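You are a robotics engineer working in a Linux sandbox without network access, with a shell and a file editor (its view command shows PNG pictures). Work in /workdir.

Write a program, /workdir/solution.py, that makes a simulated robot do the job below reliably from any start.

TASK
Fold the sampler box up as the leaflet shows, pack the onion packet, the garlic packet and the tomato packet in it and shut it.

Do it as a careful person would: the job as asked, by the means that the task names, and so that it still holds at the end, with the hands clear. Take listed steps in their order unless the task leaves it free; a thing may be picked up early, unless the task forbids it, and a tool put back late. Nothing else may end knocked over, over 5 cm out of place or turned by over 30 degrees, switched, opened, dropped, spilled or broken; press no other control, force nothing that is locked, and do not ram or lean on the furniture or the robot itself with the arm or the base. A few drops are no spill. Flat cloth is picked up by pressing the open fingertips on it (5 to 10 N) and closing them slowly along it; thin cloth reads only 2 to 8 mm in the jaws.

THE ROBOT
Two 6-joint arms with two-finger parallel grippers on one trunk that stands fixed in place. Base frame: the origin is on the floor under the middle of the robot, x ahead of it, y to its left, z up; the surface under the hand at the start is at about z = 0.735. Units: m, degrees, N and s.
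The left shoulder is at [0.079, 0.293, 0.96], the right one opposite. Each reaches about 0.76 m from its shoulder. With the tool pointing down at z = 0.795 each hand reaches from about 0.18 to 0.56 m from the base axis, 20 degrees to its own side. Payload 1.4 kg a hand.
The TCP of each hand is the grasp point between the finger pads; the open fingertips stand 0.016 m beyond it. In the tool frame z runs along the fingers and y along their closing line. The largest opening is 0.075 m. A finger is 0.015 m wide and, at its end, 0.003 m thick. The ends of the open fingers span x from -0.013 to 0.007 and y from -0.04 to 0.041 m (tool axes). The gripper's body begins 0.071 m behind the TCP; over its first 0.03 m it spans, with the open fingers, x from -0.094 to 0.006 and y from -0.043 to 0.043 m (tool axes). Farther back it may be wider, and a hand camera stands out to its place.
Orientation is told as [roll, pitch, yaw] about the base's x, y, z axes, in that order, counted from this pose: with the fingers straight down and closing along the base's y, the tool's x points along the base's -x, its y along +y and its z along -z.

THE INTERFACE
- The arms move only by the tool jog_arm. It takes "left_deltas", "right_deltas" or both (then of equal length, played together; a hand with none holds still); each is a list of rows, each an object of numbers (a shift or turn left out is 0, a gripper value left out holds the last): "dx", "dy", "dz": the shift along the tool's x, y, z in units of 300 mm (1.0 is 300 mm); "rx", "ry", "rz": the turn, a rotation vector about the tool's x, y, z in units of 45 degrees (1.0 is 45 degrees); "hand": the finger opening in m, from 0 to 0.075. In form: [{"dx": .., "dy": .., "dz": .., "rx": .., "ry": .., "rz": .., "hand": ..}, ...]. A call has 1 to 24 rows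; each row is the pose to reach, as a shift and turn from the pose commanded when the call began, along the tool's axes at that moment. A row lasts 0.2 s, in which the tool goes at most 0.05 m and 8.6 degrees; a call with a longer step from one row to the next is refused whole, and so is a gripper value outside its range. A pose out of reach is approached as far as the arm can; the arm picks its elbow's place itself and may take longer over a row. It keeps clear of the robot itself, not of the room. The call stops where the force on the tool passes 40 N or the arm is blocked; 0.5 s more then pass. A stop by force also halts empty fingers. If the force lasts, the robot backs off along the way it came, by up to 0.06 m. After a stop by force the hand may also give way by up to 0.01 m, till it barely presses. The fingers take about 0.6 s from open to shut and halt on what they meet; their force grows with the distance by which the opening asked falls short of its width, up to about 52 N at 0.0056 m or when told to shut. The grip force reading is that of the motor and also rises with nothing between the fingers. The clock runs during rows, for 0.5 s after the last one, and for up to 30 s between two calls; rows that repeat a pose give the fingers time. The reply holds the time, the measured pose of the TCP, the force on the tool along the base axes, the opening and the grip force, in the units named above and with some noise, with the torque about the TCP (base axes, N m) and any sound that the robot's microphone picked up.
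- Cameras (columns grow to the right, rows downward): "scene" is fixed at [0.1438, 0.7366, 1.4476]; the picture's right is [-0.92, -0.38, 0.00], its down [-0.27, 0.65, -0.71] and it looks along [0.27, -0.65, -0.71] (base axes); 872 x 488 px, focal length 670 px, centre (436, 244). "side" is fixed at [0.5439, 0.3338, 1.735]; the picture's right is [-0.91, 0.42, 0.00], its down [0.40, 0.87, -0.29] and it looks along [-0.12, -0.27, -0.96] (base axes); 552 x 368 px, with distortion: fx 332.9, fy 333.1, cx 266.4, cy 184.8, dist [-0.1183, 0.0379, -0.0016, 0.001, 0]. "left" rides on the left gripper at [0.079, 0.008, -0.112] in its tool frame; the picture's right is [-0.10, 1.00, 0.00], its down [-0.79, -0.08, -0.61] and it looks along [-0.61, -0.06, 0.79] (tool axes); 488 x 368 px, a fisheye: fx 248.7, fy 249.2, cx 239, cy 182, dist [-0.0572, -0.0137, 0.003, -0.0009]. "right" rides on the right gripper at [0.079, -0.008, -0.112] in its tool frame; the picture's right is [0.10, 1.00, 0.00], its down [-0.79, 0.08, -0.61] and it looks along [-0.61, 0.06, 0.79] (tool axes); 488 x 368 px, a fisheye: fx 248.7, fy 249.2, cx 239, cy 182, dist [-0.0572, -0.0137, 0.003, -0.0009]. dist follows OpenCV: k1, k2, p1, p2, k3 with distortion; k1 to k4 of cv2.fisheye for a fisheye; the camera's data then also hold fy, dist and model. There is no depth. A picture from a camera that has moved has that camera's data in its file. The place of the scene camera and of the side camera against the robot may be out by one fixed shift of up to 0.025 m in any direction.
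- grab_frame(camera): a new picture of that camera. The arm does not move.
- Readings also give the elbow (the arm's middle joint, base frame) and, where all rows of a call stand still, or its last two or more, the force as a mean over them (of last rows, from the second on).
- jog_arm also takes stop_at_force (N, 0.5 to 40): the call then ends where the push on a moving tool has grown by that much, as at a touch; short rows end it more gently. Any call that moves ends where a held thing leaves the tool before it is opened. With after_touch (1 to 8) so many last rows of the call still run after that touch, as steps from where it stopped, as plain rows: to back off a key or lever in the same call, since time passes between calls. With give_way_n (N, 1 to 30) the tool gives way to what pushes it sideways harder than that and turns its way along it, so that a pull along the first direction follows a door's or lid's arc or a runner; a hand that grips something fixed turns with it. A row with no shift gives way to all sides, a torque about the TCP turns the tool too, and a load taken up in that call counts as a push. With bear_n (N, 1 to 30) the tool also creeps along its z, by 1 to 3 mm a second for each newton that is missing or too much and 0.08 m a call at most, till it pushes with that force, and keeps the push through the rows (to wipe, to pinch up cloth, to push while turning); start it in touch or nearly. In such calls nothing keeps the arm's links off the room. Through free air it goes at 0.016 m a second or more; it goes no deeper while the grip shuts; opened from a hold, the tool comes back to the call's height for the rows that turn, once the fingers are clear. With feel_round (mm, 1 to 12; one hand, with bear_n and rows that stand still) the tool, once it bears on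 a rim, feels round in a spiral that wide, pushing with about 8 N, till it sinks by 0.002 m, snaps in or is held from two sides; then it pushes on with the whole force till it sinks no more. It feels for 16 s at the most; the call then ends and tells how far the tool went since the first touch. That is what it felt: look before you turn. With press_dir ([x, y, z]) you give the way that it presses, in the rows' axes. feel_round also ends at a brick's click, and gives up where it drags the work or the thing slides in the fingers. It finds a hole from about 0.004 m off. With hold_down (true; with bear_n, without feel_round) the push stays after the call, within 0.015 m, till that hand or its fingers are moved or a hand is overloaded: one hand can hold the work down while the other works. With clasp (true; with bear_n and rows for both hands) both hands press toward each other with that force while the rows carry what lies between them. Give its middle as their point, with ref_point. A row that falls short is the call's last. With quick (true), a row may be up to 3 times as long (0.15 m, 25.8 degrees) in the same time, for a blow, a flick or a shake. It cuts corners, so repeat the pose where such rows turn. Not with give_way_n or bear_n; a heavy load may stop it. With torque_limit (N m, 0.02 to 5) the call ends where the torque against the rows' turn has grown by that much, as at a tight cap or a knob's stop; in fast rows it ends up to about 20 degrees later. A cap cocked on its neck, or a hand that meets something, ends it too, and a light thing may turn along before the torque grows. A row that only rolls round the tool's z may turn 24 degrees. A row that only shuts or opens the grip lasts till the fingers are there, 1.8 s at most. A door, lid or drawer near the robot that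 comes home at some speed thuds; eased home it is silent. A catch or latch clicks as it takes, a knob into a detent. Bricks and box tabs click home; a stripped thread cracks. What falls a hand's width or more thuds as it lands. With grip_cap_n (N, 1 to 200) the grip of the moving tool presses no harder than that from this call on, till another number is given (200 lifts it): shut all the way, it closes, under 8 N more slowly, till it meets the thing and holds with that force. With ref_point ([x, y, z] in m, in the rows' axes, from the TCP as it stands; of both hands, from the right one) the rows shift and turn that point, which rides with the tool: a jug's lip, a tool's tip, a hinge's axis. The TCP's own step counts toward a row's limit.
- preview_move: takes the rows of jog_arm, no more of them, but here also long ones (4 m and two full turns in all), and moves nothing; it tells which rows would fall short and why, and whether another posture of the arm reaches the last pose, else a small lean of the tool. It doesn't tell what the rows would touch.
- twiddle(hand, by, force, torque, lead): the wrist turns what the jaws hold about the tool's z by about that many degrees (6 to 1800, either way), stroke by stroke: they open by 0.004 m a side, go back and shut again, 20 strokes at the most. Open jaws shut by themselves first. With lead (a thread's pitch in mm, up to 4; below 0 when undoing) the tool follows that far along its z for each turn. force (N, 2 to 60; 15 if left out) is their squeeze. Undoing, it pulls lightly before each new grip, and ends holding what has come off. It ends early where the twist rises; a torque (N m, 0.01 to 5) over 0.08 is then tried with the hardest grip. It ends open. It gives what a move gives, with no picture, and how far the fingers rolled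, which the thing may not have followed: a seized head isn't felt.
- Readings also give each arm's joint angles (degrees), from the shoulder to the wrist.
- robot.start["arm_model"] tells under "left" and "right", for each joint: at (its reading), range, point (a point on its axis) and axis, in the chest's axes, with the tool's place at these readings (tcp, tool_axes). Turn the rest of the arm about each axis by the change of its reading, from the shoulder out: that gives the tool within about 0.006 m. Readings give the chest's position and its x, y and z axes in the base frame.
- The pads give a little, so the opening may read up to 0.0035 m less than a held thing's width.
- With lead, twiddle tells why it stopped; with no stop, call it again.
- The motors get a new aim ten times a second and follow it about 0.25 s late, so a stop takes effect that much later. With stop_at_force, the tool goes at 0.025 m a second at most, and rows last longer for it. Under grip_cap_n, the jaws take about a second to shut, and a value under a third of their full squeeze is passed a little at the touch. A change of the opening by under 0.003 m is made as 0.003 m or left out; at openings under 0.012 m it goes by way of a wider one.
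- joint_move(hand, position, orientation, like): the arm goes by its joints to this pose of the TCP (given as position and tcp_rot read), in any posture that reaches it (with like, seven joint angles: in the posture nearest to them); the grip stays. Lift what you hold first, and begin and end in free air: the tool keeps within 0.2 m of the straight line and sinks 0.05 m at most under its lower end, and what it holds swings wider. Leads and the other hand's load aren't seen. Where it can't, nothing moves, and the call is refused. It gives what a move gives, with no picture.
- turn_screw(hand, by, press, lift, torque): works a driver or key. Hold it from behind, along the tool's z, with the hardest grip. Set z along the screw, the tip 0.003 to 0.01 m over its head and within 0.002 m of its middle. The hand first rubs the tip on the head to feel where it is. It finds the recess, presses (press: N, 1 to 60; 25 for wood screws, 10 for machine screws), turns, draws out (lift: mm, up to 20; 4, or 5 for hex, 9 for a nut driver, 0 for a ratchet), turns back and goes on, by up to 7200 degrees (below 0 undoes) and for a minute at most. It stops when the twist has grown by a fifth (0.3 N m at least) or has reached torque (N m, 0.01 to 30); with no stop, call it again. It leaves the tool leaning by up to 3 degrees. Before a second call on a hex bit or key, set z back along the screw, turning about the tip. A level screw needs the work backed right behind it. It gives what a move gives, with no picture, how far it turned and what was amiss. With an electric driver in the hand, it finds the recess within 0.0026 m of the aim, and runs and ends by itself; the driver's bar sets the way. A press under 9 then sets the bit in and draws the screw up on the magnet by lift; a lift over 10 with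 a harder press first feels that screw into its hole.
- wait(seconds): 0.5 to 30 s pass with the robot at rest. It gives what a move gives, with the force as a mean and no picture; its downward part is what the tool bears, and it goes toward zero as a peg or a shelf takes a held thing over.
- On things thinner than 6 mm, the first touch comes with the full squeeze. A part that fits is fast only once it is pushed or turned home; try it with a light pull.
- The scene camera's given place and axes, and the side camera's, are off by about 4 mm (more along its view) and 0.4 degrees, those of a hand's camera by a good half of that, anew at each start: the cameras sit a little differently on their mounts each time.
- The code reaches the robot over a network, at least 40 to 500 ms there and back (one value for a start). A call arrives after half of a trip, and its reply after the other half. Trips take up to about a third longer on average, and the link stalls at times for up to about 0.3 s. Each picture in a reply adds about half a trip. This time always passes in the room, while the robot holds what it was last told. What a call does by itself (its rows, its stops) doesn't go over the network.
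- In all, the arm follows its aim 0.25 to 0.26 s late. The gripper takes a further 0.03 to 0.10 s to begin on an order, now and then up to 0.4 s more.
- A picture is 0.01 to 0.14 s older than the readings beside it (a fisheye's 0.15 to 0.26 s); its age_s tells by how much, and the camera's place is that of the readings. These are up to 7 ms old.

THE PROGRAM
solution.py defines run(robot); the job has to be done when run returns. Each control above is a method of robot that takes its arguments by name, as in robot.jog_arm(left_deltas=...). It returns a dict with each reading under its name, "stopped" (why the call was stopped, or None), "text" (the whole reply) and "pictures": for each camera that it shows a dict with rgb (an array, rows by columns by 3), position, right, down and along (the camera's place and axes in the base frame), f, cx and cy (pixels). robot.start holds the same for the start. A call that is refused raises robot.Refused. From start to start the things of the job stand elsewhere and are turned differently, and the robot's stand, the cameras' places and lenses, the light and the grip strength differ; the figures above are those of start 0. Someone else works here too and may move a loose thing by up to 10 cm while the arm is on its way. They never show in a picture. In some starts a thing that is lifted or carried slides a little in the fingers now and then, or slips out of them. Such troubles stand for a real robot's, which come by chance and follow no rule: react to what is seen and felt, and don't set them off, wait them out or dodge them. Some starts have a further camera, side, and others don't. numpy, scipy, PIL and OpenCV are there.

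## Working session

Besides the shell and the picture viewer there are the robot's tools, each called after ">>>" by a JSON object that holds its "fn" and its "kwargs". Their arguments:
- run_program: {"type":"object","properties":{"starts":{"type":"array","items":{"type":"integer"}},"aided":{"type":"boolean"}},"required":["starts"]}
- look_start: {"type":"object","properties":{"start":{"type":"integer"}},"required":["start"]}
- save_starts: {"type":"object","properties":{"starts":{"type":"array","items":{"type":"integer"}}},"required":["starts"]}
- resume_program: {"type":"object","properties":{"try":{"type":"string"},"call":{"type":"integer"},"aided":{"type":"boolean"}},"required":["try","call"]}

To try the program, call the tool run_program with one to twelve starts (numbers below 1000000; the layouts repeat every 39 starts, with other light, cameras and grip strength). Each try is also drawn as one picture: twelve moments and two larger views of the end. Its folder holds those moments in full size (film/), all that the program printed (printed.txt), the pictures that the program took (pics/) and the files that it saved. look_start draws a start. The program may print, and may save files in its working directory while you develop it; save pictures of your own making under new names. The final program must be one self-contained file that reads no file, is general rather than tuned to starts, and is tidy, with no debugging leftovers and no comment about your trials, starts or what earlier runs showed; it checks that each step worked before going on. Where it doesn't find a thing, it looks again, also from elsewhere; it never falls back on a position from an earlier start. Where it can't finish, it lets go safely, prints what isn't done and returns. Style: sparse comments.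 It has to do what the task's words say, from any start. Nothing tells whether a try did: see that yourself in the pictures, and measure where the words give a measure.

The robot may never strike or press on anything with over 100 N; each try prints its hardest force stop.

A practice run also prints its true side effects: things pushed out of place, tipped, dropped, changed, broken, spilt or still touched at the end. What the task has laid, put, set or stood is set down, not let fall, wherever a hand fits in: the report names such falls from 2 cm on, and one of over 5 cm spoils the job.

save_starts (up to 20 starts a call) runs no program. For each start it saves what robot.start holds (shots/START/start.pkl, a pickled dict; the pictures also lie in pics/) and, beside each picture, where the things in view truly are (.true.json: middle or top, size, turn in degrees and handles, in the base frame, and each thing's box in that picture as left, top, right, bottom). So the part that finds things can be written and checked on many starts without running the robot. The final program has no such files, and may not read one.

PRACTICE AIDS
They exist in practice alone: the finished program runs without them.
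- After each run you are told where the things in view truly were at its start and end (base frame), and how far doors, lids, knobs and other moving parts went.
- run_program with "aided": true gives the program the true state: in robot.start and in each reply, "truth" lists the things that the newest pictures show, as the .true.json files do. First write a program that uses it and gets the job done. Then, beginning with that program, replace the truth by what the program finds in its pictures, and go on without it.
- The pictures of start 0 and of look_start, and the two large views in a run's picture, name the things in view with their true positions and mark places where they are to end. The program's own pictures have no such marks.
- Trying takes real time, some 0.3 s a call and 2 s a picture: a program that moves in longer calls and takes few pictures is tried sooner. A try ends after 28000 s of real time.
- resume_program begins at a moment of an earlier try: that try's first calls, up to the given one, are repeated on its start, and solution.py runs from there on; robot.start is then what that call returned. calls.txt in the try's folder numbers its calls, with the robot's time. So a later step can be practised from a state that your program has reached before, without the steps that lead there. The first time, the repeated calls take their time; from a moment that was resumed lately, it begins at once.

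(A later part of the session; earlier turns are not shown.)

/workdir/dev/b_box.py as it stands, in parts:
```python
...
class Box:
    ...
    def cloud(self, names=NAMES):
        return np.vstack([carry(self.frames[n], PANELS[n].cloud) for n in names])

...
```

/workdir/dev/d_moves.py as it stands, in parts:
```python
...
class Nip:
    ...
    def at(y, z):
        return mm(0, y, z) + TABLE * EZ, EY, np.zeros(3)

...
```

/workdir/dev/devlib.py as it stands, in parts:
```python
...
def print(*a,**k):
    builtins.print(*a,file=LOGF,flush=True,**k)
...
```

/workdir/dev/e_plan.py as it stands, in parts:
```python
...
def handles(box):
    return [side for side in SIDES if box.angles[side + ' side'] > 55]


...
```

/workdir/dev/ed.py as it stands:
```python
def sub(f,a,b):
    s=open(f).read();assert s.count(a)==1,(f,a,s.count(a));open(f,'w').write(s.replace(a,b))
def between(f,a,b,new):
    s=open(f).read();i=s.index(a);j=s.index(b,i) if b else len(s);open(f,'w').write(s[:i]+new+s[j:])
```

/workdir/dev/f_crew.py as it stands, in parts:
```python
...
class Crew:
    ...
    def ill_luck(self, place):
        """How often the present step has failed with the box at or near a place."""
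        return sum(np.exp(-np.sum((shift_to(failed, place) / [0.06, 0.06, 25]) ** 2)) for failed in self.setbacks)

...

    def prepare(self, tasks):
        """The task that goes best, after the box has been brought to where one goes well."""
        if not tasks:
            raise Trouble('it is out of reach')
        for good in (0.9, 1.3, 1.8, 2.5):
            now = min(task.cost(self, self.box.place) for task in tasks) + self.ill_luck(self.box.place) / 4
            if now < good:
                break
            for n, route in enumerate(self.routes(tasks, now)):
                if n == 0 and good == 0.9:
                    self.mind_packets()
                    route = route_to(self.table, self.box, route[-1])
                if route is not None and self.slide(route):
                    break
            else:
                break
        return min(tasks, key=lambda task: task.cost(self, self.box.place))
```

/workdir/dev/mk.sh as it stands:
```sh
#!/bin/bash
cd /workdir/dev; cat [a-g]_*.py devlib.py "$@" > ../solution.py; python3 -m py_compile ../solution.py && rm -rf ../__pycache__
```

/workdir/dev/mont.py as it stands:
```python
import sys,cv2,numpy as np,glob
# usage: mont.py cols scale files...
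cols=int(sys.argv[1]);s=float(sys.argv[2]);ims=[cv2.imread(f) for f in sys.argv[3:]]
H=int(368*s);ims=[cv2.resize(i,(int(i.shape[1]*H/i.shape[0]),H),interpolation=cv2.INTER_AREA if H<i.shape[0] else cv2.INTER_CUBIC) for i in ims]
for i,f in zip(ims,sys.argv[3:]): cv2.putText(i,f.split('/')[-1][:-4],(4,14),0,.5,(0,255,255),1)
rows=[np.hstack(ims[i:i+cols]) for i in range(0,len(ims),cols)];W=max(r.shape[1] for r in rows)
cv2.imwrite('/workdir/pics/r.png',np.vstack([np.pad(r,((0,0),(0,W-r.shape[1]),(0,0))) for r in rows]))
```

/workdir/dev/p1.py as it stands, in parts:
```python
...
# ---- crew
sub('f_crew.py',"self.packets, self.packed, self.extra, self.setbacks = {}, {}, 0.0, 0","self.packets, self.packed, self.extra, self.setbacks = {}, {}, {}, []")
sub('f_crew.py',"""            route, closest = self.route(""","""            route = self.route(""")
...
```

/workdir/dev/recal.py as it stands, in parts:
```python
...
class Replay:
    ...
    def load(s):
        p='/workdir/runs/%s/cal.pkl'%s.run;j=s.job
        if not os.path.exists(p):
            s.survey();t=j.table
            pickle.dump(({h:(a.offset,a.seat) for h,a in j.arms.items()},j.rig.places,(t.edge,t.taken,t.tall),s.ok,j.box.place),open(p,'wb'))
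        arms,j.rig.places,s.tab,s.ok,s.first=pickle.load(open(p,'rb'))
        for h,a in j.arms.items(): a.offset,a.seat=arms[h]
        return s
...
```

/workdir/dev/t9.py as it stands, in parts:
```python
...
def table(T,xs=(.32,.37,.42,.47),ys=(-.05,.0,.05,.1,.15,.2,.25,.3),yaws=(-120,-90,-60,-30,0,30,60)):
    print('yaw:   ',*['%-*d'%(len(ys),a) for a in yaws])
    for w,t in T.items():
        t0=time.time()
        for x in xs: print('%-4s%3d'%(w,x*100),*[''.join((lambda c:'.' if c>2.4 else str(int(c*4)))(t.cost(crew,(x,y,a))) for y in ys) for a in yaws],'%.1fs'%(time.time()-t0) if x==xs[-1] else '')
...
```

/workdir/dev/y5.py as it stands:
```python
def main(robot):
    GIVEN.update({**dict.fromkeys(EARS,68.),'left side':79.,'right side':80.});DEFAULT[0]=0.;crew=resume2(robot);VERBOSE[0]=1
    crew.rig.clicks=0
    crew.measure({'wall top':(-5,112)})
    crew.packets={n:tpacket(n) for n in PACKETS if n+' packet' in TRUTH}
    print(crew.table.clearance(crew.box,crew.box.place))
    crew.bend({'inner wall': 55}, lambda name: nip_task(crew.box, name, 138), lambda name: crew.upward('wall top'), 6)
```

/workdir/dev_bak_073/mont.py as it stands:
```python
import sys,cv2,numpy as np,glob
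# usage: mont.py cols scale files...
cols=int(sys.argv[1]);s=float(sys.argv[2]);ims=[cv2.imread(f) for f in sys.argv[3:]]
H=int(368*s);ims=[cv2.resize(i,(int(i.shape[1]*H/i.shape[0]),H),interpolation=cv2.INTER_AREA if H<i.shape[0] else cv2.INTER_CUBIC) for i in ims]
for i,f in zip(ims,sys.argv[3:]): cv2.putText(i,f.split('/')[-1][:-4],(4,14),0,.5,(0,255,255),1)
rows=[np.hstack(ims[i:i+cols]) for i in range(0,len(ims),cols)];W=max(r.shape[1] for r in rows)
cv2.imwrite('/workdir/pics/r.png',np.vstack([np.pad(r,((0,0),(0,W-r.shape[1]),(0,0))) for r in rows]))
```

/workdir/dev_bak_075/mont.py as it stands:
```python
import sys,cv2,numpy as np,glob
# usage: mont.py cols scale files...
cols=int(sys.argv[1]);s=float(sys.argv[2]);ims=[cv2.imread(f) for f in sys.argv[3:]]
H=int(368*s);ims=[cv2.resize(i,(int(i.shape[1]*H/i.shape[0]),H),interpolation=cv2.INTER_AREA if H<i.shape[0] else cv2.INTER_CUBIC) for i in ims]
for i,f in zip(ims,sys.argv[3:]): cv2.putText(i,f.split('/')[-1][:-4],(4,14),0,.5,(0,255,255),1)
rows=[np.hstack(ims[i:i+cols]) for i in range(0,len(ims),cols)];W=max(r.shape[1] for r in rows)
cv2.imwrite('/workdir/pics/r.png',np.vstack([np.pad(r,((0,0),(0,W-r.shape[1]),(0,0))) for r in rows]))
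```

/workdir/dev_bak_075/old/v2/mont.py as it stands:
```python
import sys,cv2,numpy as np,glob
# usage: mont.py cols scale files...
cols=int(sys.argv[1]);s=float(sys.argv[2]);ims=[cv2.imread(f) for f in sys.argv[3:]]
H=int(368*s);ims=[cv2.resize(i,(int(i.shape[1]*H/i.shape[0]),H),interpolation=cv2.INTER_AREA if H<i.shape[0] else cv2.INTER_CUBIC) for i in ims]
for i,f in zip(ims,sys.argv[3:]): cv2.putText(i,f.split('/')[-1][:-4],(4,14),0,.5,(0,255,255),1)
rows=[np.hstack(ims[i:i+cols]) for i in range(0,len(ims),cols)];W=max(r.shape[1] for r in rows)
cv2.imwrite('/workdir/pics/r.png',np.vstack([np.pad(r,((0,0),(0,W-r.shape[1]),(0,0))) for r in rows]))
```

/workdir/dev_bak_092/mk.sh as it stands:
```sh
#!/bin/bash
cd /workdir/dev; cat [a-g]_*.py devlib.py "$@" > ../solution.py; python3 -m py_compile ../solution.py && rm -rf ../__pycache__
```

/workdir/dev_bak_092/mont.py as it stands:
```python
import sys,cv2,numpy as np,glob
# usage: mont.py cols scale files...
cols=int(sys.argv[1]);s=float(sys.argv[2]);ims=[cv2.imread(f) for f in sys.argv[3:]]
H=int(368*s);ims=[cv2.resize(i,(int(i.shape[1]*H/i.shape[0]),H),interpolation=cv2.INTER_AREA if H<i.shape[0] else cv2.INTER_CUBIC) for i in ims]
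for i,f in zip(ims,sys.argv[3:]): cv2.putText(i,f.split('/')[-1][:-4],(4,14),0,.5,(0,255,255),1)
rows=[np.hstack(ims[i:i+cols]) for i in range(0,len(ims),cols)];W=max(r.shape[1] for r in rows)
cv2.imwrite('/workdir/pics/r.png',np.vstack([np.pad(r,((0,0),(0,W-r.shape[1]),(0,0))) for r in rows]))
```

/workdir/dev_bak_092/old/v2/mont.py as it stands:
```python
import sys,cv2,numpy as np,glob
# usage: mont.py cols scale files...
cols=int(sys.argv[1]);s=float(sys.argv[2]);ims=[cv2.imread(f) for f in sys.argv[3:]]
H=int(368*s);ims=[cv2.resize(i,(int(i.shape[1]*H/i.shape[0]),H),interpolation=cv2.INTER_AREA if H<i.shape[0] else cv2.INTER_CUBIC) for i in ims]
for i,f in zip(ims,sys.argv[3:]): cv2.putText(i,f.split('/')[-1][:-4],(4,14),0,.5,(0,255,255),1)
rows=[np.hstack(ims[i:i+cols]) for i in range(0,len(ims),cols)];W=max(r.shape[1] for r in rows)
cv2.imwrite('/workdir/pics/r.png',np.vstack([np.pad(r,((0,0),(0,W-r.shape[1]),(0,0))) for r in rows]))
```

```bash
cd /workdir/runs/111_start400034/pics; python3 /workdir/dev/mont.py 3 0.8 970_scene.png 988_scene.png 993_scene.png 1019_scene.png 1025_scene.png 1039_scene.png; python3 -c "
import json
for t in json.load(open('/workdir/shots/400034/pics/000_side.true.json')): 
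    if 'tray' in str(t.get('name') if isinstance(t,dict) else t): print(t)"; sed -n 955,990p ../calls.txt | awk '{printf "%s %s %s;", $1,$2,substr($4,1,4)}'
```

```text
955 1438.2 grab;956 1438.5 grab;957 1444.7 prev;958 1448.0 jog_;959 1448.2 grab;960 1448.5 grab;961 1449.0 prev;962 1450.5 jog_;963 1453.0 jog_;964 1453.1 prev;965 1454.6 jog_;966 1454.8 prev;967 1456.3 jog_;968 1456.5 prev;969 1457.3 jog_;970 1457.5 prev;971 1458.4 jog_;972 1458.6 prev;973 1459.4 jog_;974 1459.6 prev;975 1460.5 jog_;976 1460.7 prev;977 1465.0 jog_;978 1465.9 join;979 1466.9 join;980 1467.0 grab;981 1467.3 grab;982 1467.7 prev;983 1472.6 jog_;984 1472.8 grab;985 1473.0 grab;986 1473.2 grab;987 1473.5 grab;988 1483.5 prev;989 1486.3 jog_;990 1486.5 grab;
```

View /workdir/pics/r.png

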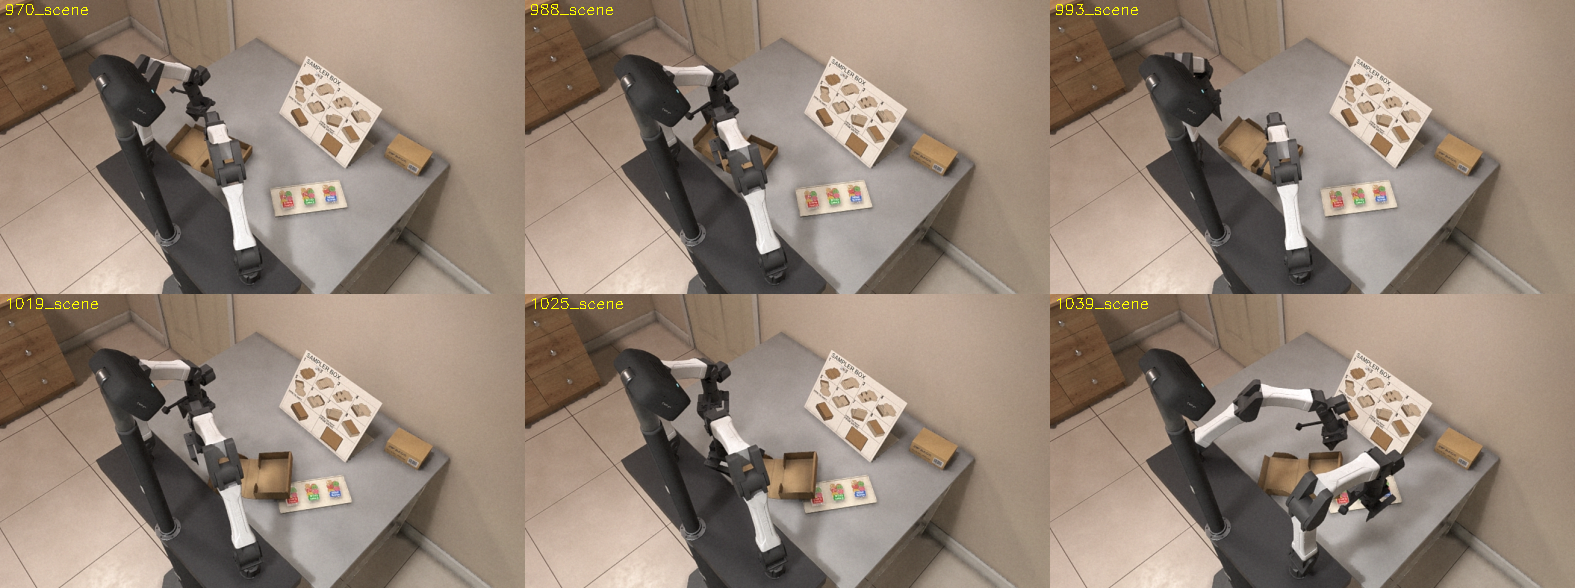

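```bash
cd /workdir/dev && python3 - <<'E'
from ed import *
sub('f_crew.py',"""    def prepare(self, tasks):
""","""    def crowded(self):
        \"\"\"Whether the box, which creeps under the strokes, has come up against something and could be led away.\"\"\"
        return bool(handles(self.box)) and self.table.at(self.table.room, self.box.cloud()).min() < 0.008

    def prepare(self, tasks):
""")
sub('f_crew.py',"self.ill_luck(self.box.place) / 4\n            if now < good","self.ill_luck(self.box.place) / 4 + 0.9 * self.crowded()\n            if now < good")
E
sed -i 's/, 6)$/, 6);chain(crew,3,4)/' y5.py; ./mk.sh y5.py st.py
```

```text
(no output)
```

>>> {"fn": "resume_program", "kwargs": {"try": "111_start400031", "call": 511, "aided": true}}

```text
start 400031: the program ran to its end; ended at 946 s after 191 calls; force stops 0; side effects: none; picture: runs/120_start400031/film.png
truly, at the start (base frame, m): sampler box middle [0.352, 0.176, 0.736], turned -35.0 degrees; onion packet middle [0.312, -0.074, 0.751], turned -98.0 degrees; sampler box inside top [0.353, 0.177, 0.738], turned -35.0 degrees; garlic packet middle [0.304, -0.162, 0.751], turned -95.0 degrees; tomato packet middle [0.297, -0.249, 0.751], turned -92.0 degrees; sampler box front wall middle [0.298, 0.1, 0.736], turned to -0.0 degrees (shut 90.0, open 0.0); packet tray middle [0.304, -0.162, 0.74], turned 175.0 degrees; sampler box wall top middle [0.283, 0.078, 0.736], turned to -0.0 degrees (shut 90.0, open 0.0); sampler box inner wall middle [0.267, 0.057, 0.736], turned to 0.0 degrees (shut 90.0, open 0.0); sampler box left front ear middle [0.199, 0.168, 0.736], turned to -0.0 degrees (shut 90.0, open 0.0); sampler box left side middle [0.254, 0.245, 0.736], turned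 to 0.0 degrees (shut 90.0, open 0.0); sampler box right front ear middle [0.395, 0.029, 0.736], turned to -0.0 degrees (shut 90.0, open 0.0); sampler box right side middle [0.45, 0.107, 0.736], turned to 0.0 degrees (shut 90.0, open 0.0); sampler box back wall middle [0.405, 0.252, 0.736], turned to -0.0 degrees (shut 90.0, open 0.0); sampler box left back ear middle [0.307, 0.32, 0.736], turned to 0.0 degrees (shut 90.0, open 0.0); sampler box right back ear middle [0.503, 0.182, 0.736], turned to 0.0 degrees (shut 90.0, open 0.0)
truly, at the end (base frame, m): sampler box middle [0.342, 0.277, 0.737], turned 177.0 degrees; onion packet middle [0.31, -0.083, 0.751], turned -97.0 degrees; sampler box inside top [0.342, 0.275, 0.738], turned 177.0 degrees; garlic packet middle [0.304, -0.171, 0.751], turned -94.0 degrees; tomato packet middle [0.297, -0.259, 0.751], turned -91.0 degrees; sampler box right back ear middle [0.266, 0.21, 0.763], turned to 80.3 degrees (shut 90.0, open 0.0); sampler box right front ear middle [0.273, 0.357, 0.763], turned to 66.7 degrees (shut 90.0, open 0.0); sampler box inner wall middle [0.349, 0.421, 0.745], turned to 2.1 degrees (shut 90.0, open 0.0); sampler box wall top middle [0.348, 0.396, 0.737], turned to 15.3 degrees (shut 90.0, open 0.0); sampler box front wall middle [0.346, 0.369, 0.737], turned to -0.1 degrees (shut 90.0, open 0.0); sampler box left front ear middle [0.419, 0.354, 0.762], turned to 59.4 degrees (shut 90.0, open 0.0); sampler box right side middle [0.243, 0.281, 0.76], turned to 83.5 degrees (shut 90.0, open 0.0); sampler box right lid wing middle [0.224, 0.099, 0.737], turned to 0.3 degrees (shut 90.0, open 0.0); sampler box back wall middle [0.338, 0.184, 0.737], turned to 0.0 degrees (shut 90.0, open 0.0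); sampler box lid middle [0.334, 0.097, 0.736], turned to 0.0 degrees (shut 90.0, open 0.0); sampler box left side middle [0.441, 0.272, 0.76], turned to 84.6 degrees (shut 90.0, open 0.0)
truly, parts that move: sampler box front wall turns from 90 (shut) to 0 (open) degrees: -0 at the start, -3.8 to -0 on the way, -0.1 at the end; sampler box wall top turns from 90 (shut) to 0 (open) degrees: -0 at the start, -0 to 41.4 on the way, 15.3 at the end; sampler box inner wall turns from 90 (shut) to 0 (open) degrees: 0 at the start, -1.9 to 17.1 on the way, 2.1 at the end; sampler box left front ear turns from 90 (shut) to 0 (open) degrees: -0 at the start, -0 to 64 on the way, 59.4 at the end; sampler box left side turns from 90 (shut) to 0 (open) degrees: 0 at the start, 0 to 85.6 on the way, 84.6 at the end; sampler box right front ear turns from 90 (shut) to 0 (open) degrees: -0 at the start, -0 to 67.4 on the way, 66.7 at the end; sampler box right side turns from 90 (shut) to 0 (open) degrees: 0 at the start, 0 to 83.8 on the way, 83.5 at the end; sampler box back wall turns from 90 (shut) to 0 (open) degrees: -0 at the start, -0.2 to 0.3 on the way, 0 at the end
```

```bash
cd /workdir/runs && cp ../final_111.py ../solution.py; grep -v "^   jaw" 120_start400031/log.txt | cut -c1-160 | sed 's/ cpu.*//' | head -70
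```

```text
111_start400031
  =  | off:  | 345,257,180 err 7,6,1 tilt 0
  = T16/16 | off:  | 345,257,180 err 7,6,1 tilt 0
0.0
  seen tomato 47,524,5 true 48,516,5 89 0
> left side left z 7,0,-100 x 0,-100,0 hold None err 6,6,0 t 735.0
  =  | off:  | 337,301,179 err 6,7,1 tilt 0
  slid True 345,305,-180 -> 343,308,180
> inner wall left z -21,4,-98 x 98,1,-21 hold None err 4,12,1 t 761.5
  = T12/12 | off:  | 338,301,178 err 4,11,1 tilt 0
> inner wall left z 0,4,-100 x 100,0,0 hold None err 4,11,1 t 786.2
  = T16/16 | off:  | 338,284,178 err 4,11,1 tilt 0
> inner wall left z -21,4,-98 x 98,1,-21 hold None err 5,12,1 t 811.4
  = T12/12 | off:  | 340,282,177 err 5,11,1 tilt 0
> inner wall left z 0,4,-100 x 100,0,0 hold None err 4,10,1 t 835.9
! stopped in row 15 (left hand): the held thing left the tool LS84 RS84 LB67 RB80 LF59 RF67 T41 I16 P1? t 844.6
  = T18/17 | off:  | 339,265,177 err 7,10,1 tilt 0
> left side left z 7,0,-100 x 0,-100,0 hold None err 7,7,0 t 871.0
  =  | off:  | 341,295,178 err 6,7,1 tilt 0
  slid True 345,305,180 -> 347,302,179
> inner wall left z -21,4,-98 x 98,1,-21 hold None err 5,13,1 t 896.9
  = T12/12 | off:  | 343,295,178 err 4,11,0 tilt 0
> inner wall left z 0,4,-100 x 100,0,0 hold None err 3,10,0 t 927.6
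  = T16/15 | off:  | 342,277,177 err 4,11,1 tilt 0
Traceback (most recent call last):
  File "solution.py", line 2276, in run
    try: main(robot)
         ~~~~^^^^^^^
  File "solution.py", line 2371, in main
    crew.bend({'inner wall': 55}, lambda name: nip_task(crew.box, name, 138), lambda name: crew.upward('wall top'), 6);chain(crew,3,4)
    ~~~~~~~~~^^^^^^^^^^^^^^^^^^^^^^^^^^^^^^^^^^^^^^^^^^^^^^^^^^^^^^^^^^^^^^^^^^^^^^^^^^^^^^^^^^^^^^^^^^^^^^^^^^^^^^^^^
  File "solution.py", line 2061, in bend
    raise Trouble('the %s will not stay folded' % min(lack()))
<run_path>.Trouble: the inner wall will not stay folded
```

```bash
cd /workdir/dev && wc -l [a-g]_*.py && grep -n "def bend" -A70 g_job.py
```

```text
   440 a_core.py
   347 b_box.py
   105 c_reach.py
   109 c_table.py
   338 d_moves.py
   298 e_plan.py
   381 f_crew.py
   219 g_job.py
  2237 total
28:    def bend(self, goals, make, spans, tries):
29-        """Work on creases until each of them rests beyond its goal."""
30-        def lack():
31-            return {name: goal - self.bend_of(name) for name, goal in goals.items() if self.bend_of(name) < goal}
32-        self.setbacks = []
33-        for _ in range(tries):
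34-            before, setbacks = lack(), len(self.setbacks)
35-            if not before:
36-                return
37-            self.attempt([make(name) for name in before], spans)
38-            if len(lack()) < len(before) or sum(lack().values()) < sum(before.values()) - 2.5:
39-                self.setbacks = []
40-            elif len(self.setbacks) == setbacks:
41-                self.setbacks.append(self.box.place)
42-        if lack():
43-            raise Trouble('the %s will not stay folded' % min(lack()))
44-
45:    def bend_of(self, name):
46-        return self.box.slope(name) if name == 'inner wall' else self.box.angles[name]
47-
48-    def upward(self, name):
49-        return {name: (max(self.box.angles[name] - 20, -5), 112)}
50-
51-    def fold_sides(self):
52-        self.bend({'left side': 78, 'right side': 78}, lambda name: nip_task(self.box, name, 160), self.upward, 24)
53-
54-    def fold_ears(self, names=EARS, back=60):
55-        self.bend({name: 60 if 'front' in name else back for name in names}, lambda name: ear_task(self.box, name, 135 if 'front' in name else 170),
56-                  lambda name: {PANELS[name].parent: (65, 95), **self.upward(name)}, 3 * len(names) + 6)
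57-
58-    def lock_front(self):
59-        spans = {'left side': (65, 95), 'right side': (65, 95), 'front wall': (0, 95), 'wall top': (0, 185)}
60-        self.setbacks = []
61-        for _ in range(12):
62-            if self.box.angles['front wall'] > 78:
63-                break
64-            if self.box.angles['front wall'] < 28:
65-                if self.box.slope('inner wall') < 55:
66-                    self.bend({'inner wall': 55}, lambda name: nip_task(self.box, name, 138), lambda name: self.upward('wall top'), 18)
67-                self.attempt([lift_task(self.box)], lambda name: {**spans, 'front wall': (0, 66), 'wall top': (0, 100)})
68-            else:
69-                self.attempt([roll_task(self.box)], lambda name: spans)
70-        else:
71-            raise Trouble('the front wall will not stay up')
72-        self.box = self.box.bent({**dict.fromkeys(STANDING, 90)})
73-        self.setbacks = []
74-        for n, y in enumerate((-64.5, -61, -64.5, -67, -61)):
75-            self.attempt([click_task(self.box, y)], lambda name: {})
76-            if self.rig.clicks and n > len(self.setbacks):
77-                break
78-        self.measure({'front wall': (20, 95), 'wall top': (60, 185)})
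79-        if self.box.angles['front wall'] < 78:
80-            raise Trouble('the front wall is not locked')
81-        self.box = self.box.bent({**dict.fromkeys(STANDING, 90)})
82-
83-    def tuck_back_ears(self):
84-        self.fold_ears([name for name in EARS if 'back' in name], 85)
85-
86-    def fold_lid_edges(self):
87-        def top(name):
88-            return 105 if name == 'lid flap' else 170 if self.box.angles[name] < 30 else 163
89-        self.bend({**dict.fromkeys(WINGS, 90), 'lid flap': 50}, lambda name: nip_task(self.box, name, top(name)), self.upward, 18)
90-
91-    def raise_back(self):
92-        self.bend({'back wall': 34}, lambda name: back_task(self.box), lambda name: {'back wall': (0, 70), 'lid': (-12, 25)}, 8)
93-
94-    def take(self, name, task, deeper):
95-        """Grip a packet and lift it. Gives the Way at which it was gripped."""
96-        hand, packet = task.hands[0], self.packets[name]
97-        self.travel(**{hand: Way(shifted(packet @ task.take, 0.08 * EZ), 0.073), other(hand): Way(self.parks[other(hand)], 0.075)})
98-        cams = [self.rig.picture(hand)]
99-        seen = {n: find_packet(cams, n, known[:3, 3], 0.05, 0.0015, known[2, 3]) for n, known in self.packets.items()}
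100-        found, score = seen.pop(name)
101-        across, along, _ = carry(inv(found), packet[:3, 3])
102-        if score < 0.36 or abs(across) > 0.025 or gap(found, packet)[1] > 15:
103-            raise Trouble('the %s packet is not where it was' % name)
104-        shift, jaw = straddle(found, [T for T, score in seen.values() if score > 0.45])
105-        way = Way(shifted(found @ task.take, shift + found[:3, 1] * (along - np.clip(along, -0.012, 0.012)) - deeper * EZ), jaw)
106-        self.rig.move(0.08, **{hand: [way.free(0.035 * EZ)]})
107-        self.arms[hand].learn()
108-        self.rig.move(0.05, **{hand: [way]})
109-        way = way.but(jaw=0.052, order=0)
110-        self.rig.move(squeeze=10, **{hand: [way]})
111-        self.rig.rest(0.5)
112-        if not self.holds_packet(hand):
113-            raise Trouble('the %s hand missed the %s packet' % (hand, name))
114-        self.rig.move(0.08, **{hand: [way.free(0.1 * EZ)]})
115-        return way
```

```bash
cd /workdir/dev && sed -n 1,28p g_job.py; sed -n 115,219p g_job.py
```

```text
# ---------------------------------------------------------------- the job

EARS = [name for name in NAMES if 'ear' in name]
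WINGS = [name for name in NAMES if 'wing' in name]


class Job(Crew):
    def mishap(self, trouble):
        """Get clear after a stroke has broken off; unless the card merely slid off the fingers, another is tried next."""
        if 'left the tool' not in str(trouble):
            self.setbacks.append(self.box.place)
        self.recover()

    def attempt(self, tasks, spans, tallest=()):
        """Do whichever of the tasks goes best and see what came of it. spans(name) tells what that may have moved,
        `tallest` the angles at which the card would be most in the way."""
        task = None
        try:
            task = self.prepare(tasks)
            self.perform(task)
            self.box = self.box.bent(dict(tallest))
        except Trouble as trouble:
            self.mishap(trouble)
        self.measure(spans(task.name) if task else {})

    def bend(self, goals, make, spans, tries):
        return way

    def holds_packet(self, hand):
        return 0.044 < self.arms[hand].opening < 0.055

    def free_slot(self):
        """How far along the box the next packet is to lie, and whether it has to lie on another."""
        def room(x):
            return min([abs(x - taken) for taken in self.packed.values()], default=np.inf)
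        slot = max(range(-58, 59, 2), key=room)
        return (slot, False) if room(slot) >= 44 else (np.clip(min(self.packed.values(), key=abs), -50, 50), True)

    def stow(self, name, misses):
        """Carry a packet to the freest place in the box; if that fails, lay it back where it came from."""
        slot, stacked = self.free_slot()
        tasks = pack_tasks(self, self.packets[name], slot, stacked)
        if misses < 6:
            tasks = [task for task in tasks if self.may_visit(task.hands[0], shifted(task.fetching[::-1], mm(-4, 0, -4)))] or tasks
        task = self.prepare(tasks[misses // 2 % max(len(tasks), 1):])
        for packed in list(self.packed):
            self.track(packed)
        if abs(self.free_slot()[0] - slot) > 6:
            raise Trouble('the packets have shifted in the box')
        hand, way = task.hands[0], self.take(name, task, 0.002 * min(misses, 2))
        self.laden = hand
        try:
            self.perform(task)
            self.packed[name] = slot
            del self.packets[name]
        except Trouble:
            self.rig.rest(1)
            if self.holds_packet(hand):
                self.recover()
                self.travel(**{hand: way.free(0.1 * EZ)})
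                self.rig.move(0.05, **{hand: [way, way.but(jaw=0.073, order=None), Way(shifted(way.T, 0.07 * EZ), 0.073)]})
            raise
        finally:
            self.laden = None

    def pack(self):
        for _ in range(2):
            for name in list(self.packets):
                self.pack_one(name)
        if self.packets:
            raise Trouble('the %s packet has left the box' % min(self.packets))

    def pack_one(self, name):
        self.setbacks = []
        for misses in range(9):
            self.track(name)
            if name in self.packed:
                return
            try:
                self.stow(name, misses)
            except Trouble as trouble:
                self.mishap(trouble)
            self.measure({})
        raise Trouble('the %s packet is not in the box' % name)

    def shut(self):
        """A lid may stay ajar with its flap outside, and is raised again, or with a wing on a packet's edge, and is pressed past it."""
        def work(task):
            self.attempt([task], lambda name: {'back wall': (22, 92), 'lid': (-6, 100), 'lid flap': (0, 100)}, {'back wall': 60, 'lid': 56})
        self.setbacks = []
        for rise in (0, 0, 5, -5, 0, 9):
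            if self.box.slope('lid') <= LID_DOWN:
                work(shut_task(self.box, rise))
            for seconds in (0, 0.5, 0, 5, 10):
                if LID_DOWN < self.box.slope('lid') < LID_SHUT:
                    work(settle_task(self.box, seconds) if seconds else pry_task(self.box))
            if self.box.slope('lid') >= LID_SHUT:
                return
        raise Trouble('the lid will not stay shut')

    def check_wings(self):
        self.measure(dict.fromkeys(WINGS, (-25, 100)))
        for name in WINGS:
            if self.box.angles[name] < 45:
                raise Trouble('the %s has not gone into the box' % name)

    def steps(self):
        return [self.survey, self.fold_sides, self.fold_ears, self.lock_front, self.tuck_back_ears, self.fold_lid_edges, self.raise_back,
                self.pack, self.shut, self.check_wings]

    def carry_out(self, step):
        """Do a step, and once more if it goes wrong. Gives what is amiss then, or None."""
        for _ in range(2):
            try:
                return step()
            except Exception as trouble:
                amiss = trouble
                self.recover()
        return amiss


def run(robot):
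    job = Job(robot)
    steps = job.steps()
    for n, step in enumerate(steps):
        amiss = job.carry_out(step)
        if amiss:
            print('Stopped: %s. Not done: %s.' % (amiss, ', '.join(left.__name__.replace('_', ' ') for left in steps[n:])))
            return
    job.recover()
    print('The box is folded, packed and shut.')
```

```bash
cd /workdir/dev && cat f_crew.py
```

```text
# ---------------------------------------------------------------- getting about

VIEWS = ((0, 0.2, (0, 0)), (70, 0.13, (5, 15)), (-70, 0.13, (5, -15)), (0, 0.11, (20, 0)))


def facing(arm, point):
    """Axes over a point with y toward the arm's foot and z up."""
    y = unit(np.r_[arm.points[0, :2] - point[:2], 0])
    return pose(np.column_stack([np.cross(y, EZ), y, EZ]), point)


class Crew:
    """Both hands at the table: where things are, and how the arms get about between them."""

    def __init__(self, robot):
        self.rig = Rig(robot)
        self.arms = self.rig.arms
        self.box = self.table = self.laden = None
        self.packets, self.packed, self.extra, self.setbacks = {}, {}, {}, []
        self.parks = {h: pose(rot(EZ, s * 5) @ DOWN, (0.3, s * 0.33, TABLE + 0.24)) for h, s in zip(HANDS, (1, -1))}

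    def room_for(self, hand, T, jaw):
        """Clearances of an arm in free air: from the table, its joints' limits, tall things and the card, and that of its load."""
        spare, spheres = limb(self.arms[hand], T, jaw)
        rooms = [(spheres[..., 9:, :] @ [0, 0, 1, -1]).min(-1) - TABLE - 0.03, (spare - 3) / 800]
        if self.table:
            rooms.append(self.table.overhead(spheres))
        if self.box:
            rooms.append(arm_off_card(self.box, T, jaw, spheres) - 0.008)
        if hand == self.laden:
            rooms.append(off_card(self.box, carry(T, TIP[None]), 0.06))
        return np.stack(rooms, -1)

    def stops(self, hand, start, end):
        """Joint angles at which an arm may halt: the two ends, its park, and each end lifted, swung out and drawn in."""
        arm = self.arms[hand]
        park = posture(arm, self.parks[hand])[0] - arm.offset
        stops = [start, end, park]
        for q in (start, end):
            lifted, spare, _ = posture(arm, shifted(arm.fk(q), 0.07 * EZ))
            stops += [lifted] * int(spare > 3) + [q + np.radians([swing, -14, 0, 6, 0, 0]) for swing in (0, -25)] + [np.r_[q[0], park[1:4], q[4:]]]
        return np.array(stops[:2] + [np.clip(q, arm.limits[:, 0] + 0.08, arm.limits[:, 1] - 0.08) for q in stops[2:]])

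    def route(self, stops, jaws, barred):
        """The shortest clear row of stops for both arms."""
        @lru_cache(maxsize=None)
        def leg(k, i, j):
            arm = self.arms[HANDS[k]]
            T = arm.fk(np.linspace(stops[k][i], stops[k][j], 20) + arm.offset)
            room = self.room_for(HANDS[k], T, jaws[k])
            return limb(arm, T, jaws[k])[1], (room > np.minimum(0, np.minimum(room[0] * (i < 2), room[-1] * (j < 2))) - 0.002).all()
        left, right = (np.abs(s[:, None] - s).max(-1) for s in stops)
        left, right = left[:, None, :, None], right[None, :, None, :]
        length = np.maximum(left, right) + 0.2 * (left + right)
        least = min(0.03, *(apart(leg(0, i, i)[0][0], leg(1, i, i)[0][0]) for i in (0, 1))) - 0.003
        queue, done = [(0, 0, [(0, 0)], True)], set()
        while queue:
            _, cost, route, checked = heapq.heappop(queue)
            here = route[-1]
            if here in done:
                continue
            if not checked:
                (A, free_a), (B, free_b) = (leg(k, route[-2][k], here[k]) for k in (0, 1))
                between = apart(A, B)
                if free_a and free_b and between.min() > least and route[-2:] not in barred:
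                    cost += 30 * np.maximum(0.07 - between, 0).mean()
                    heapq.heappush(queue, (cost + length[here][1, 1], cost, route, True))
            elif here == (1, 1):
                return route
            else:
                done.add(here)
                for node, step in np.ndenumerate(length[here] + cost + 0.1):
                    heapq.heappush(queue, (step + length[node][1, 1], step, route + [node], False))
        raise Trouble('no clear way for the arms')

    def travel(self, **goals):
        """Bring hands to Ways in free air, round each other and over the card."""
        arms, barred = list(self.arms.values()), []
        if self.box and any(hand_off_card(self.box, way.T, way.jaw) < -0.001 for way in goals.values()):
            raise Trouble('the box is in the way')
        ends = [arm.reaching(goals[h].T, posture(arm, goals[h].T)[0]) if h in goals else arm.q_goal for h, arm in self.arms.items()]
        grips = [goals[h].grip if h in goals and h != self.laden else arm.jaw for h, arm in self.arms.items()]
        stops = [self.stops(arm.name, arm.q_goal, end) for arm, end in zip(arms, ends)]

        def along(route, k, shares):
            return [stops[k][a[k]] + (stops[k][b[k]] - stops[k][a[k]]) * s for a, b in zip(route, route[1:]) for s in shares(a, b)]

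        def allowed(route):
            shares = np.linspace(0, 1, 24 // (len(route) - 1) + 1)[1:]
            return self.rig.allowed(**{arm.name: [Way(arm.fk(q + arm.offset)) for q in along(route, k, lambda a, b: shares)] for k, arm in enumerate(arms)})

        def eased(a, b):
            span = max(np.abs((stops[k][b[k]] - stops[k][a[k]]) * [14, 14, 11, 8.5, 8.5, 8.5]).max() for k in (0, 1))
            s = np.linspace(0, 1, int(span) + 3)[1:]
            return s + 0.6 * s * (1 - s) * (2 * s - 1)
        while True:
            route = self.route(stops, [max(arm.opening, grip) for arm, grip in zip(arms, grips)], barred)
            if allowed(route):
                break
            if len(barred) > 7:
                raise Trouble('no clear way for the arms')
            end = next((n for n in range(2, len(route)) if not allowed(route[:n])), len(route))
            barred.append(route[end - 2:end])
        for arm in arms:
            arm.lag = LAG.copy()
        self.rig.follow({arm.name: [(q, grips[k], np.zeros(6)) for q in along(route, k, eased)] for k, arm in enumerate(arms)})
        for arm in arms:
            if arm.synced and np.greater(gap(arm.tool, arm.goal), (0.02, 5)).any():
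                self.rig.jump(arm.name, arm.goal)

    def may_visit(self, hand, poses):
        """Whether the robot would take a hand straight to the first of some poses and on through the others."""
        arm = self.arms[hand]
        before = arm.fk(np.linspace(arm.q_goal + arm.offset, posture(arm, poses[0])[0], 8)[1:-1])
        return self.rig.allowed(**{hand: [Way(T) for T in (*before, *poses)]})

    def park(self):
        self.travel(**{h: Way(self.parks[h], 0.075) for h in HANDS})

    def recover(self):
        """Open the hands unless one carries a packet, draw them off whatever they touch, and park them."""
        for h, arm in self.arms.items():
            for step in range(5):
                low = arm.tool[2, 3] < TABLE + 0.13
                with contextlib.suppress(Trouble):
                    if low and step == 0 and 0.0015 < arm.opening < 0.07 and h != self.laden:
                        self.rig.move(0.08, squeeze=200, **{h: [Way(arm.tool, min(arm.opening + 0.02 + 0.05 * (arm.opening > 0.014), 0.075))] * 2})
                    elif low and step:
                        way = Way(arm.tool, arm.jaw)
                        self.rig.move(0.08, **{h: [way.back(0.04) if self.rig.allowed(**{h: [way.back(0.04)]}) else way.free(0.03 * EZ)]})
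        for _ in range(3):
            with contextlib.suppress(Trouble):
                self.park()
                break
        for h, arm in self.arms.items():
            if not arm.synced or gap(arm.tool, self.parks[h])[0] > 0.05:
                with contextlib.suppress(Trouble):
                    self.rig.jump(h, shifted(self.parks[h], 0.01 * EZ))

    # ------------------------------------------------------------ looking

    def viewpoint(self, hand, point, roll=0, height=0.17, lean=(0, 0), avoid=None):
        """A pose in easy reach from which a hand's camera has the point well in its picture."""
        arm = self.arms[hand]
        frame = facing(arm, point)
        options = []
        for back, out, rise in itertools.product(np.arange(0, 0.4, 0.02), (0, 12, 24), (0, 0.05)):
            R = leaning(frame, 90 + roll, lean[0] + out, lean[1])
            options.append((back + out / 300 + 2 * rise, pose(R, point + (height + rise) * EZ + (back + 0.3 * height - 0.03) * frame[:3, 1])))
        T = np.array([T for _, T in options])
        spare, spheres = limb(arm, T, 0.075)
        room = self.room_for(hand, T, 0.075).min(-1)
        score = np.minimum(spare, 12) / 20 - [c for c, _ in options] + 10 * np.minimum(room - 0.01, 0) - (room < 0)
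        if avoid is not None:
            score += 20 * np.minimum(apart(spheres, avoid) - 0.07, 0)
        return Way(T[score.argmax()], 0.075)

    def gaze(self, point, hands=HANDS, **how):
        """Pictures of a point from the hands, which go where they see it; the nearer hand has the first choice."""
        goals, avoid = {h: Way(self.parks[h], 0.075) for h in HANDS}, None
        for h in sorted(hands, key=lambda h: np.linalg.norm(self.arms[h].points[0] - point)):
            if len(hands) == 1:
                avoid = limb(self.arms[other(h)], self.parks[other(h)], 0.075)[1]
            view = self.viewpoint(h, point, avoid=avoid, **how)
            spheres = limb(self.arms[h], view.T, 0.075)[1]
            if avoid is None or apart(spheres, avoid) > 0.06:
                goals[h], avoid = view, spheres
        try:
            self.travel(**goals)
        except Trouble:
            self.recover()
        return [self.rig.picture(h) for h in hands]

    def survey(self):
        """Find the blank, and take from views of it how the arms and cameras truly stand."""
        rig, arms = self.rig, list(self.arms.values())
        for h, arm in self.arms.items():
            rig.jump(h, shifted(arm.tool, 0.01 * EZ))
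        near = [rig.picture(h) for h in HANDS]
        self.park()
        for _ in range(3):
            fixed, cams = [[rig.picture(c)] for c in rig.cameras], []
            self.box = locate(near + [shots[0] for shots in fixed], Box.lying(0.4, 0.1, 0), range(-180, 180, 6), 0.6)
            for h in HANDS:
                for roll, height, lean in VIEWS:
                    cams += self.gaze(carry(self.box.T, mm(0, 50, 0)), [h], roll=roll, height=height, lean=lean)
                for c, shots in zip(rig.cameras, fixed):
                    shots.append(rig.picture(c))
            cams = [max(shots, key=lambda cam: support([cam], self.box)[1] * (1.3 if cam is shots[0] else 1)) for shots in fixed] + cams
            self.box = fit(cams, self.box, (), (*FAR, 2), sway=(0.0015, 0.005), arms=arms)
            if min(agreement(cams[-4:], self.box), agreement(cams[-8:-4], self.box)) > 0.6:
                break
            for arm in arms:
                arm.offset, arm.seat = np.zeros(6), np.eye(4)
            self.park()
            near = [rig.picture(h) for h in HANDS]
        else:
            raise Trouble('the blank is not to be seen')
        rig.places = {c: cam.T for c, cam in zip(rig.cameras, cams)}
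        self.packets = {name: find_packet(cams, name, (0.48, -0.15), 0.36, 0.004)[0] for name in PACKETS}
        self.packets = {name: self.seek(name) for name in PACKETS}
        self.table = map_table(cams, self.box, self.packets.values())

    def seek(self, name):
        """Where a packet lies: looked for where it was, then all over the table from several places."""
        spots = [self.packets.get(name, self.box.T)[:3, 3], self.box.T[:3, 3], *(np.array([0.45, y, TABLE]) for y in (-0.3, -0.1, 0.1, 0.3))]
        for spot, roll in zip(spots * 2, [0] * len(spots) + [60] * len(spots)):
            cams = self.gaze(spot, ['left' if spot[1] > 0.05 else 'right'], roll=roll)
            packet, score = find_packet(cams, name, spot, 0.16)
            if score > 0.45:
                if self.table is None or self.table.at(self.table.tray, packet[:3, 3]):
                    return packet
                return find_packet(cams, name, packet[:3, 3], 0.03, height=TABLE + 0.002)[0]
        raise Trouble('the %s packet is not to be seen' % name)

    def track(self, name):
        """Find a packet, and note how far along the box it lies or else where it is on the table.
        One that was let go in the box and shows nowhere else has tipped over in there."""
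        try:
            packet = self.packets[name] = self.seek(name)
        except Trouble:
            if name in self.packed:
                return
            raise
        x, y, _ = carry(inv(self.box.T), packet[:3, 3])
        self.packed.pop(name, None)
        if abs(x) < 0.082 and abs(y - 0.003) < 0.042:
            self.packed[name] = 1000 * x
            del self.packets[name]
        elif self.box.cast(packet[:3, 3] + EZ, packet[None, :3, 3]).min() == np.inf:
            self.table.add(tray_under([packet]))

    def mind_packets(self):
        """Bring the map up to date with the packets that lie outside the box."""
        if self.packets:
            cams = self.gaze(np.mean([packet[:3, 3] for packet in self.packets.values()], 0), ['right'])
        for name, known in list(self.packets.items()):
            packet, score = find_packet(cams, name, known[:3, 3], 0.03)
            if score < 0.35 or gap(packet, known)[0] > 0.015:
                self.track(name)

    def measure(self, spans):
        """Find the box anew, with the creases that may have moved within their spans."""
        cams, height = [self.rig.picture(c) for c in HANDS], max(0.17, self.box.cloud()[:, 2].max() - TABLE + 0.075)
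        for roll in (0, 50, -50):
            cams += self.gaze(self.box.cloud(list(spans) or ['floor']).mean(0) * [1, 1, 0] + TABLE * EZ, roll=roll, height=height)
            cams += [self.rig.picture(c) for c in self.rig.cameras]
            share, box = read_box(cams, self.box, spans)
            if share < 0.75:
                moved = locate(cams[-2 - len(self.rig.cameras):], box, box.place[2] + np.arange(-42, 43, 6), 0.18 + abs(roll) / 300)
                share, box = max((share, box), read_box(cams, moved, spans), key=lambda found: found[0])
            if share > 0.6:
                self.box = read_lid(cams, box) if 'lid' in spans and box.slope('lid') > LID_DOWN else box
                return
            cams = []
        raise Trouble('the box is not to be made out')

    # ------------------------------------------------------------ running strokes

    def ill_luck(self, place):
        """How often the present step has failed with the box at or near a place."""
        return sum(np.exp(-np.sum((shift_to(failed, place) / [0.06, 0.06, 25]) ** 2)) for failed in self.setbacks)

    def approach(self, task):
        """Bring the hands over the start of the best stroke, and aim it by a last look."""
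        trusted = False
        for _ in range(8):
            G, options = planar(self.box.place), task.options(self, self.box.place, 4)
            if not options:
                break
            _, hand, i, hold = options[int(self.ill_luck(self.box.place) + 0.5) % len(options)]
            helper = Way(self.parks[other(hand)], 0.075) if hold is None else Way(shifted(G @ hold, 0.06 * EZ))
            try:
                self.travel(**{hand: task.strokes[i][0][0].moved(G).free(0.045 * EZ), other(hand): helper})
            except Trouble:
                self.setbacks.append(self.box.place)
                self.recover()
                continue
            share, box = read_box([self.rig.picture(c) for c in (hand, 'scene')], self.box, {})
            if share < 0.6 and not trusted:
                self.measure({})
                trusted = gap(G, planar(self.box.place))[0] < 0.01
                continue
            distance, angle = gap(G, planar(box.place))
            if share > 0.6 or distance < 0.01:
                self.box = box
                if distance + angle / 300 > 0.02:
                    continue
            G, paths = planar(self.box.place), []
            for leg in task.strokes[i]:
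                paths.append({hand: [way.moved(G) for way in leg]})
                if hold is not None:
                    paths[-1][other(hand)] = [task.holds.beside(hold, way).moved(G) for way in leg]
            whole = {h: [way for path in paths for way in path[h]] for h in paths[0]}
            if self.rig.allowed(**{h: [ways[0].free(0.012 * EZ), *ways[::len(ways) // 22 + 1], ways[-1].free(0.035 * EZ)] for h, ways in whole.items()}):
                return hand, task.strokes[i], paths
            self.setbacks.append(self.box.place)
        raise Trouble('no way to get at the %s' % task.name)

    def perform(self, task):
        hand, legs, paths = self.approach(task)
        off = self.box.T[:3, :3] @ task.holds.off if task.holds else 0
        self.rig.move(**legs[0].options, **{h: [ways[0] if h == hand else ways[0].free(off)] for h, ways in paths[0].items()})
        for h, (way,) in paths[0].items():
            self.arms[h].learn()
            if h != hand:
                self.rig.move(0.08, **{h: [way.but(force=0.2 * way.force, speed=0.015), way]})
        for leg, path in zip(legs[1:], paths[1:]):
            if not (leg.unless and leg.unless(self.rig, self.arms[hand])):
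                self.run(hand, leg, path, task.persist)
        self.rig.move(0.12, **{h: [ways[-1].free(z * EZ) for z in ((0.015, 0.035) if h == hand else (0, 0.06))] for h, ways in paths[-1].items()})
        if not self.arms[hand].synced:
            self.recover()

    def run(self, hand, leg, path, persist):
        pushes = {hand: -EZ, **({other(hand): unit(path[other(hand)][-1].force)} if leg[-1].aid else {})}
        self.extra = {h: self.extra.get(h, 0) * bool(leg.firm) for h in pushes}

        def follow(first, retries=3 * persist):
            more = {h: self.extra[h] * pushes[h] if h in pushes else 0 for h in path}
            try:
                self.rig.move(**{'speed': 0.06, **leg.options}, **{h: [w.but(force=w.force + more[h]) for w in ways[first:]] for h, ways in path.items()})
            except Trouble as trouble:
                if not retries or 'left the tool' not in str(trouble):
                    raise
                follow(max(first, np.argmin([gap(way.T, self.arms[hand].tool)[0] for way in path[hand]])), retries - 1)
        follow(0)
        for _ in range(4 if leg.firm else 0):
            short = {h: (carry(path[h][-1].T, path[h][-1].at) - carry(self.arms[h].tool, path[h][-1].at)) @ pushes[h] for h in pushes}
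            extra = {h: np.clip(self.extra[h] + 190 * short[h], -max(path[h][-1].force @ pushes[h], 0), leg.firm)
                     for h in pushes if not -0.004 < short[h] < 0.003}
            if all(abs(extra[h] - self.extra[h]) < 0.3 for h in extra):
                break
            self.extra.update(extra)
            follow(len(leg) - 1)
        if leg.rest:
            self.rig.rest(leg.rest)
        if leg.finds and not leg.finds[0] < self.arms[hand].opening < leg.finds[1]:
            raise Trouble('the %s hand missed its grip' % hand)

    def slide(self, route):
        """Bring the box along a route, or a part of it; tells whether there was a way."""
        for count in (9, 7, 5, 3):
            task = slide_task(self.box, route[:count])
            if task.options(self, self.box.place):
                self.perform(task)
                self.box = Box.lying(*route[count - 1], self.box.angles)
                self.measure({})
                return True
        return False

    def routes(self, tasks, now):
        """Routes to places at which a task would cost less than now."""
        searches = [(now - 0.15, *COARSE)] if now < 1.6 else [(1.45, *COARSE), (min(now - 0.15, 2.4), *FINE)]
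        for search in searches:
            routes = (route_to(self.table, self.box, place) for place in stations(self, tasks, *search))
            yield from itertools.islice((route for route in routes if route is not None), 10)

    def crowded(self):
        """Whether the box, which creeps under the strokes, has come up against something and could be led away."""
        return bool(handles(self.box)) and self.table.at(self.table.room, self.box.cloud()).min() < 0.008

    def prepare(self, tasks):
        """The task that goes best, after the box has been brought to where one goes well."""
        if not tasks:
            raise Trouble('it is out of reach')
        for good in (0.9, 1.3, 1.8, 2.5):
            now = min(task.cost(self, self.box.place) for task in tasks) + self.ill_luck(self.box.place) / 4 + 0.9 * self.crowded()
            if now < good:
                break
            for n, route in enumerate(self.routes(tasks, now)):
                if n == 0 and good == 0.9:
                    self.mind_packets()
                    route = route_to(self.table, self.box, route[-1])
                if route is not None and self.slide(route):
                    break
            else:
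                break
        return min(tasks, key=lambda task: task.cost(self, self.box.place))
```

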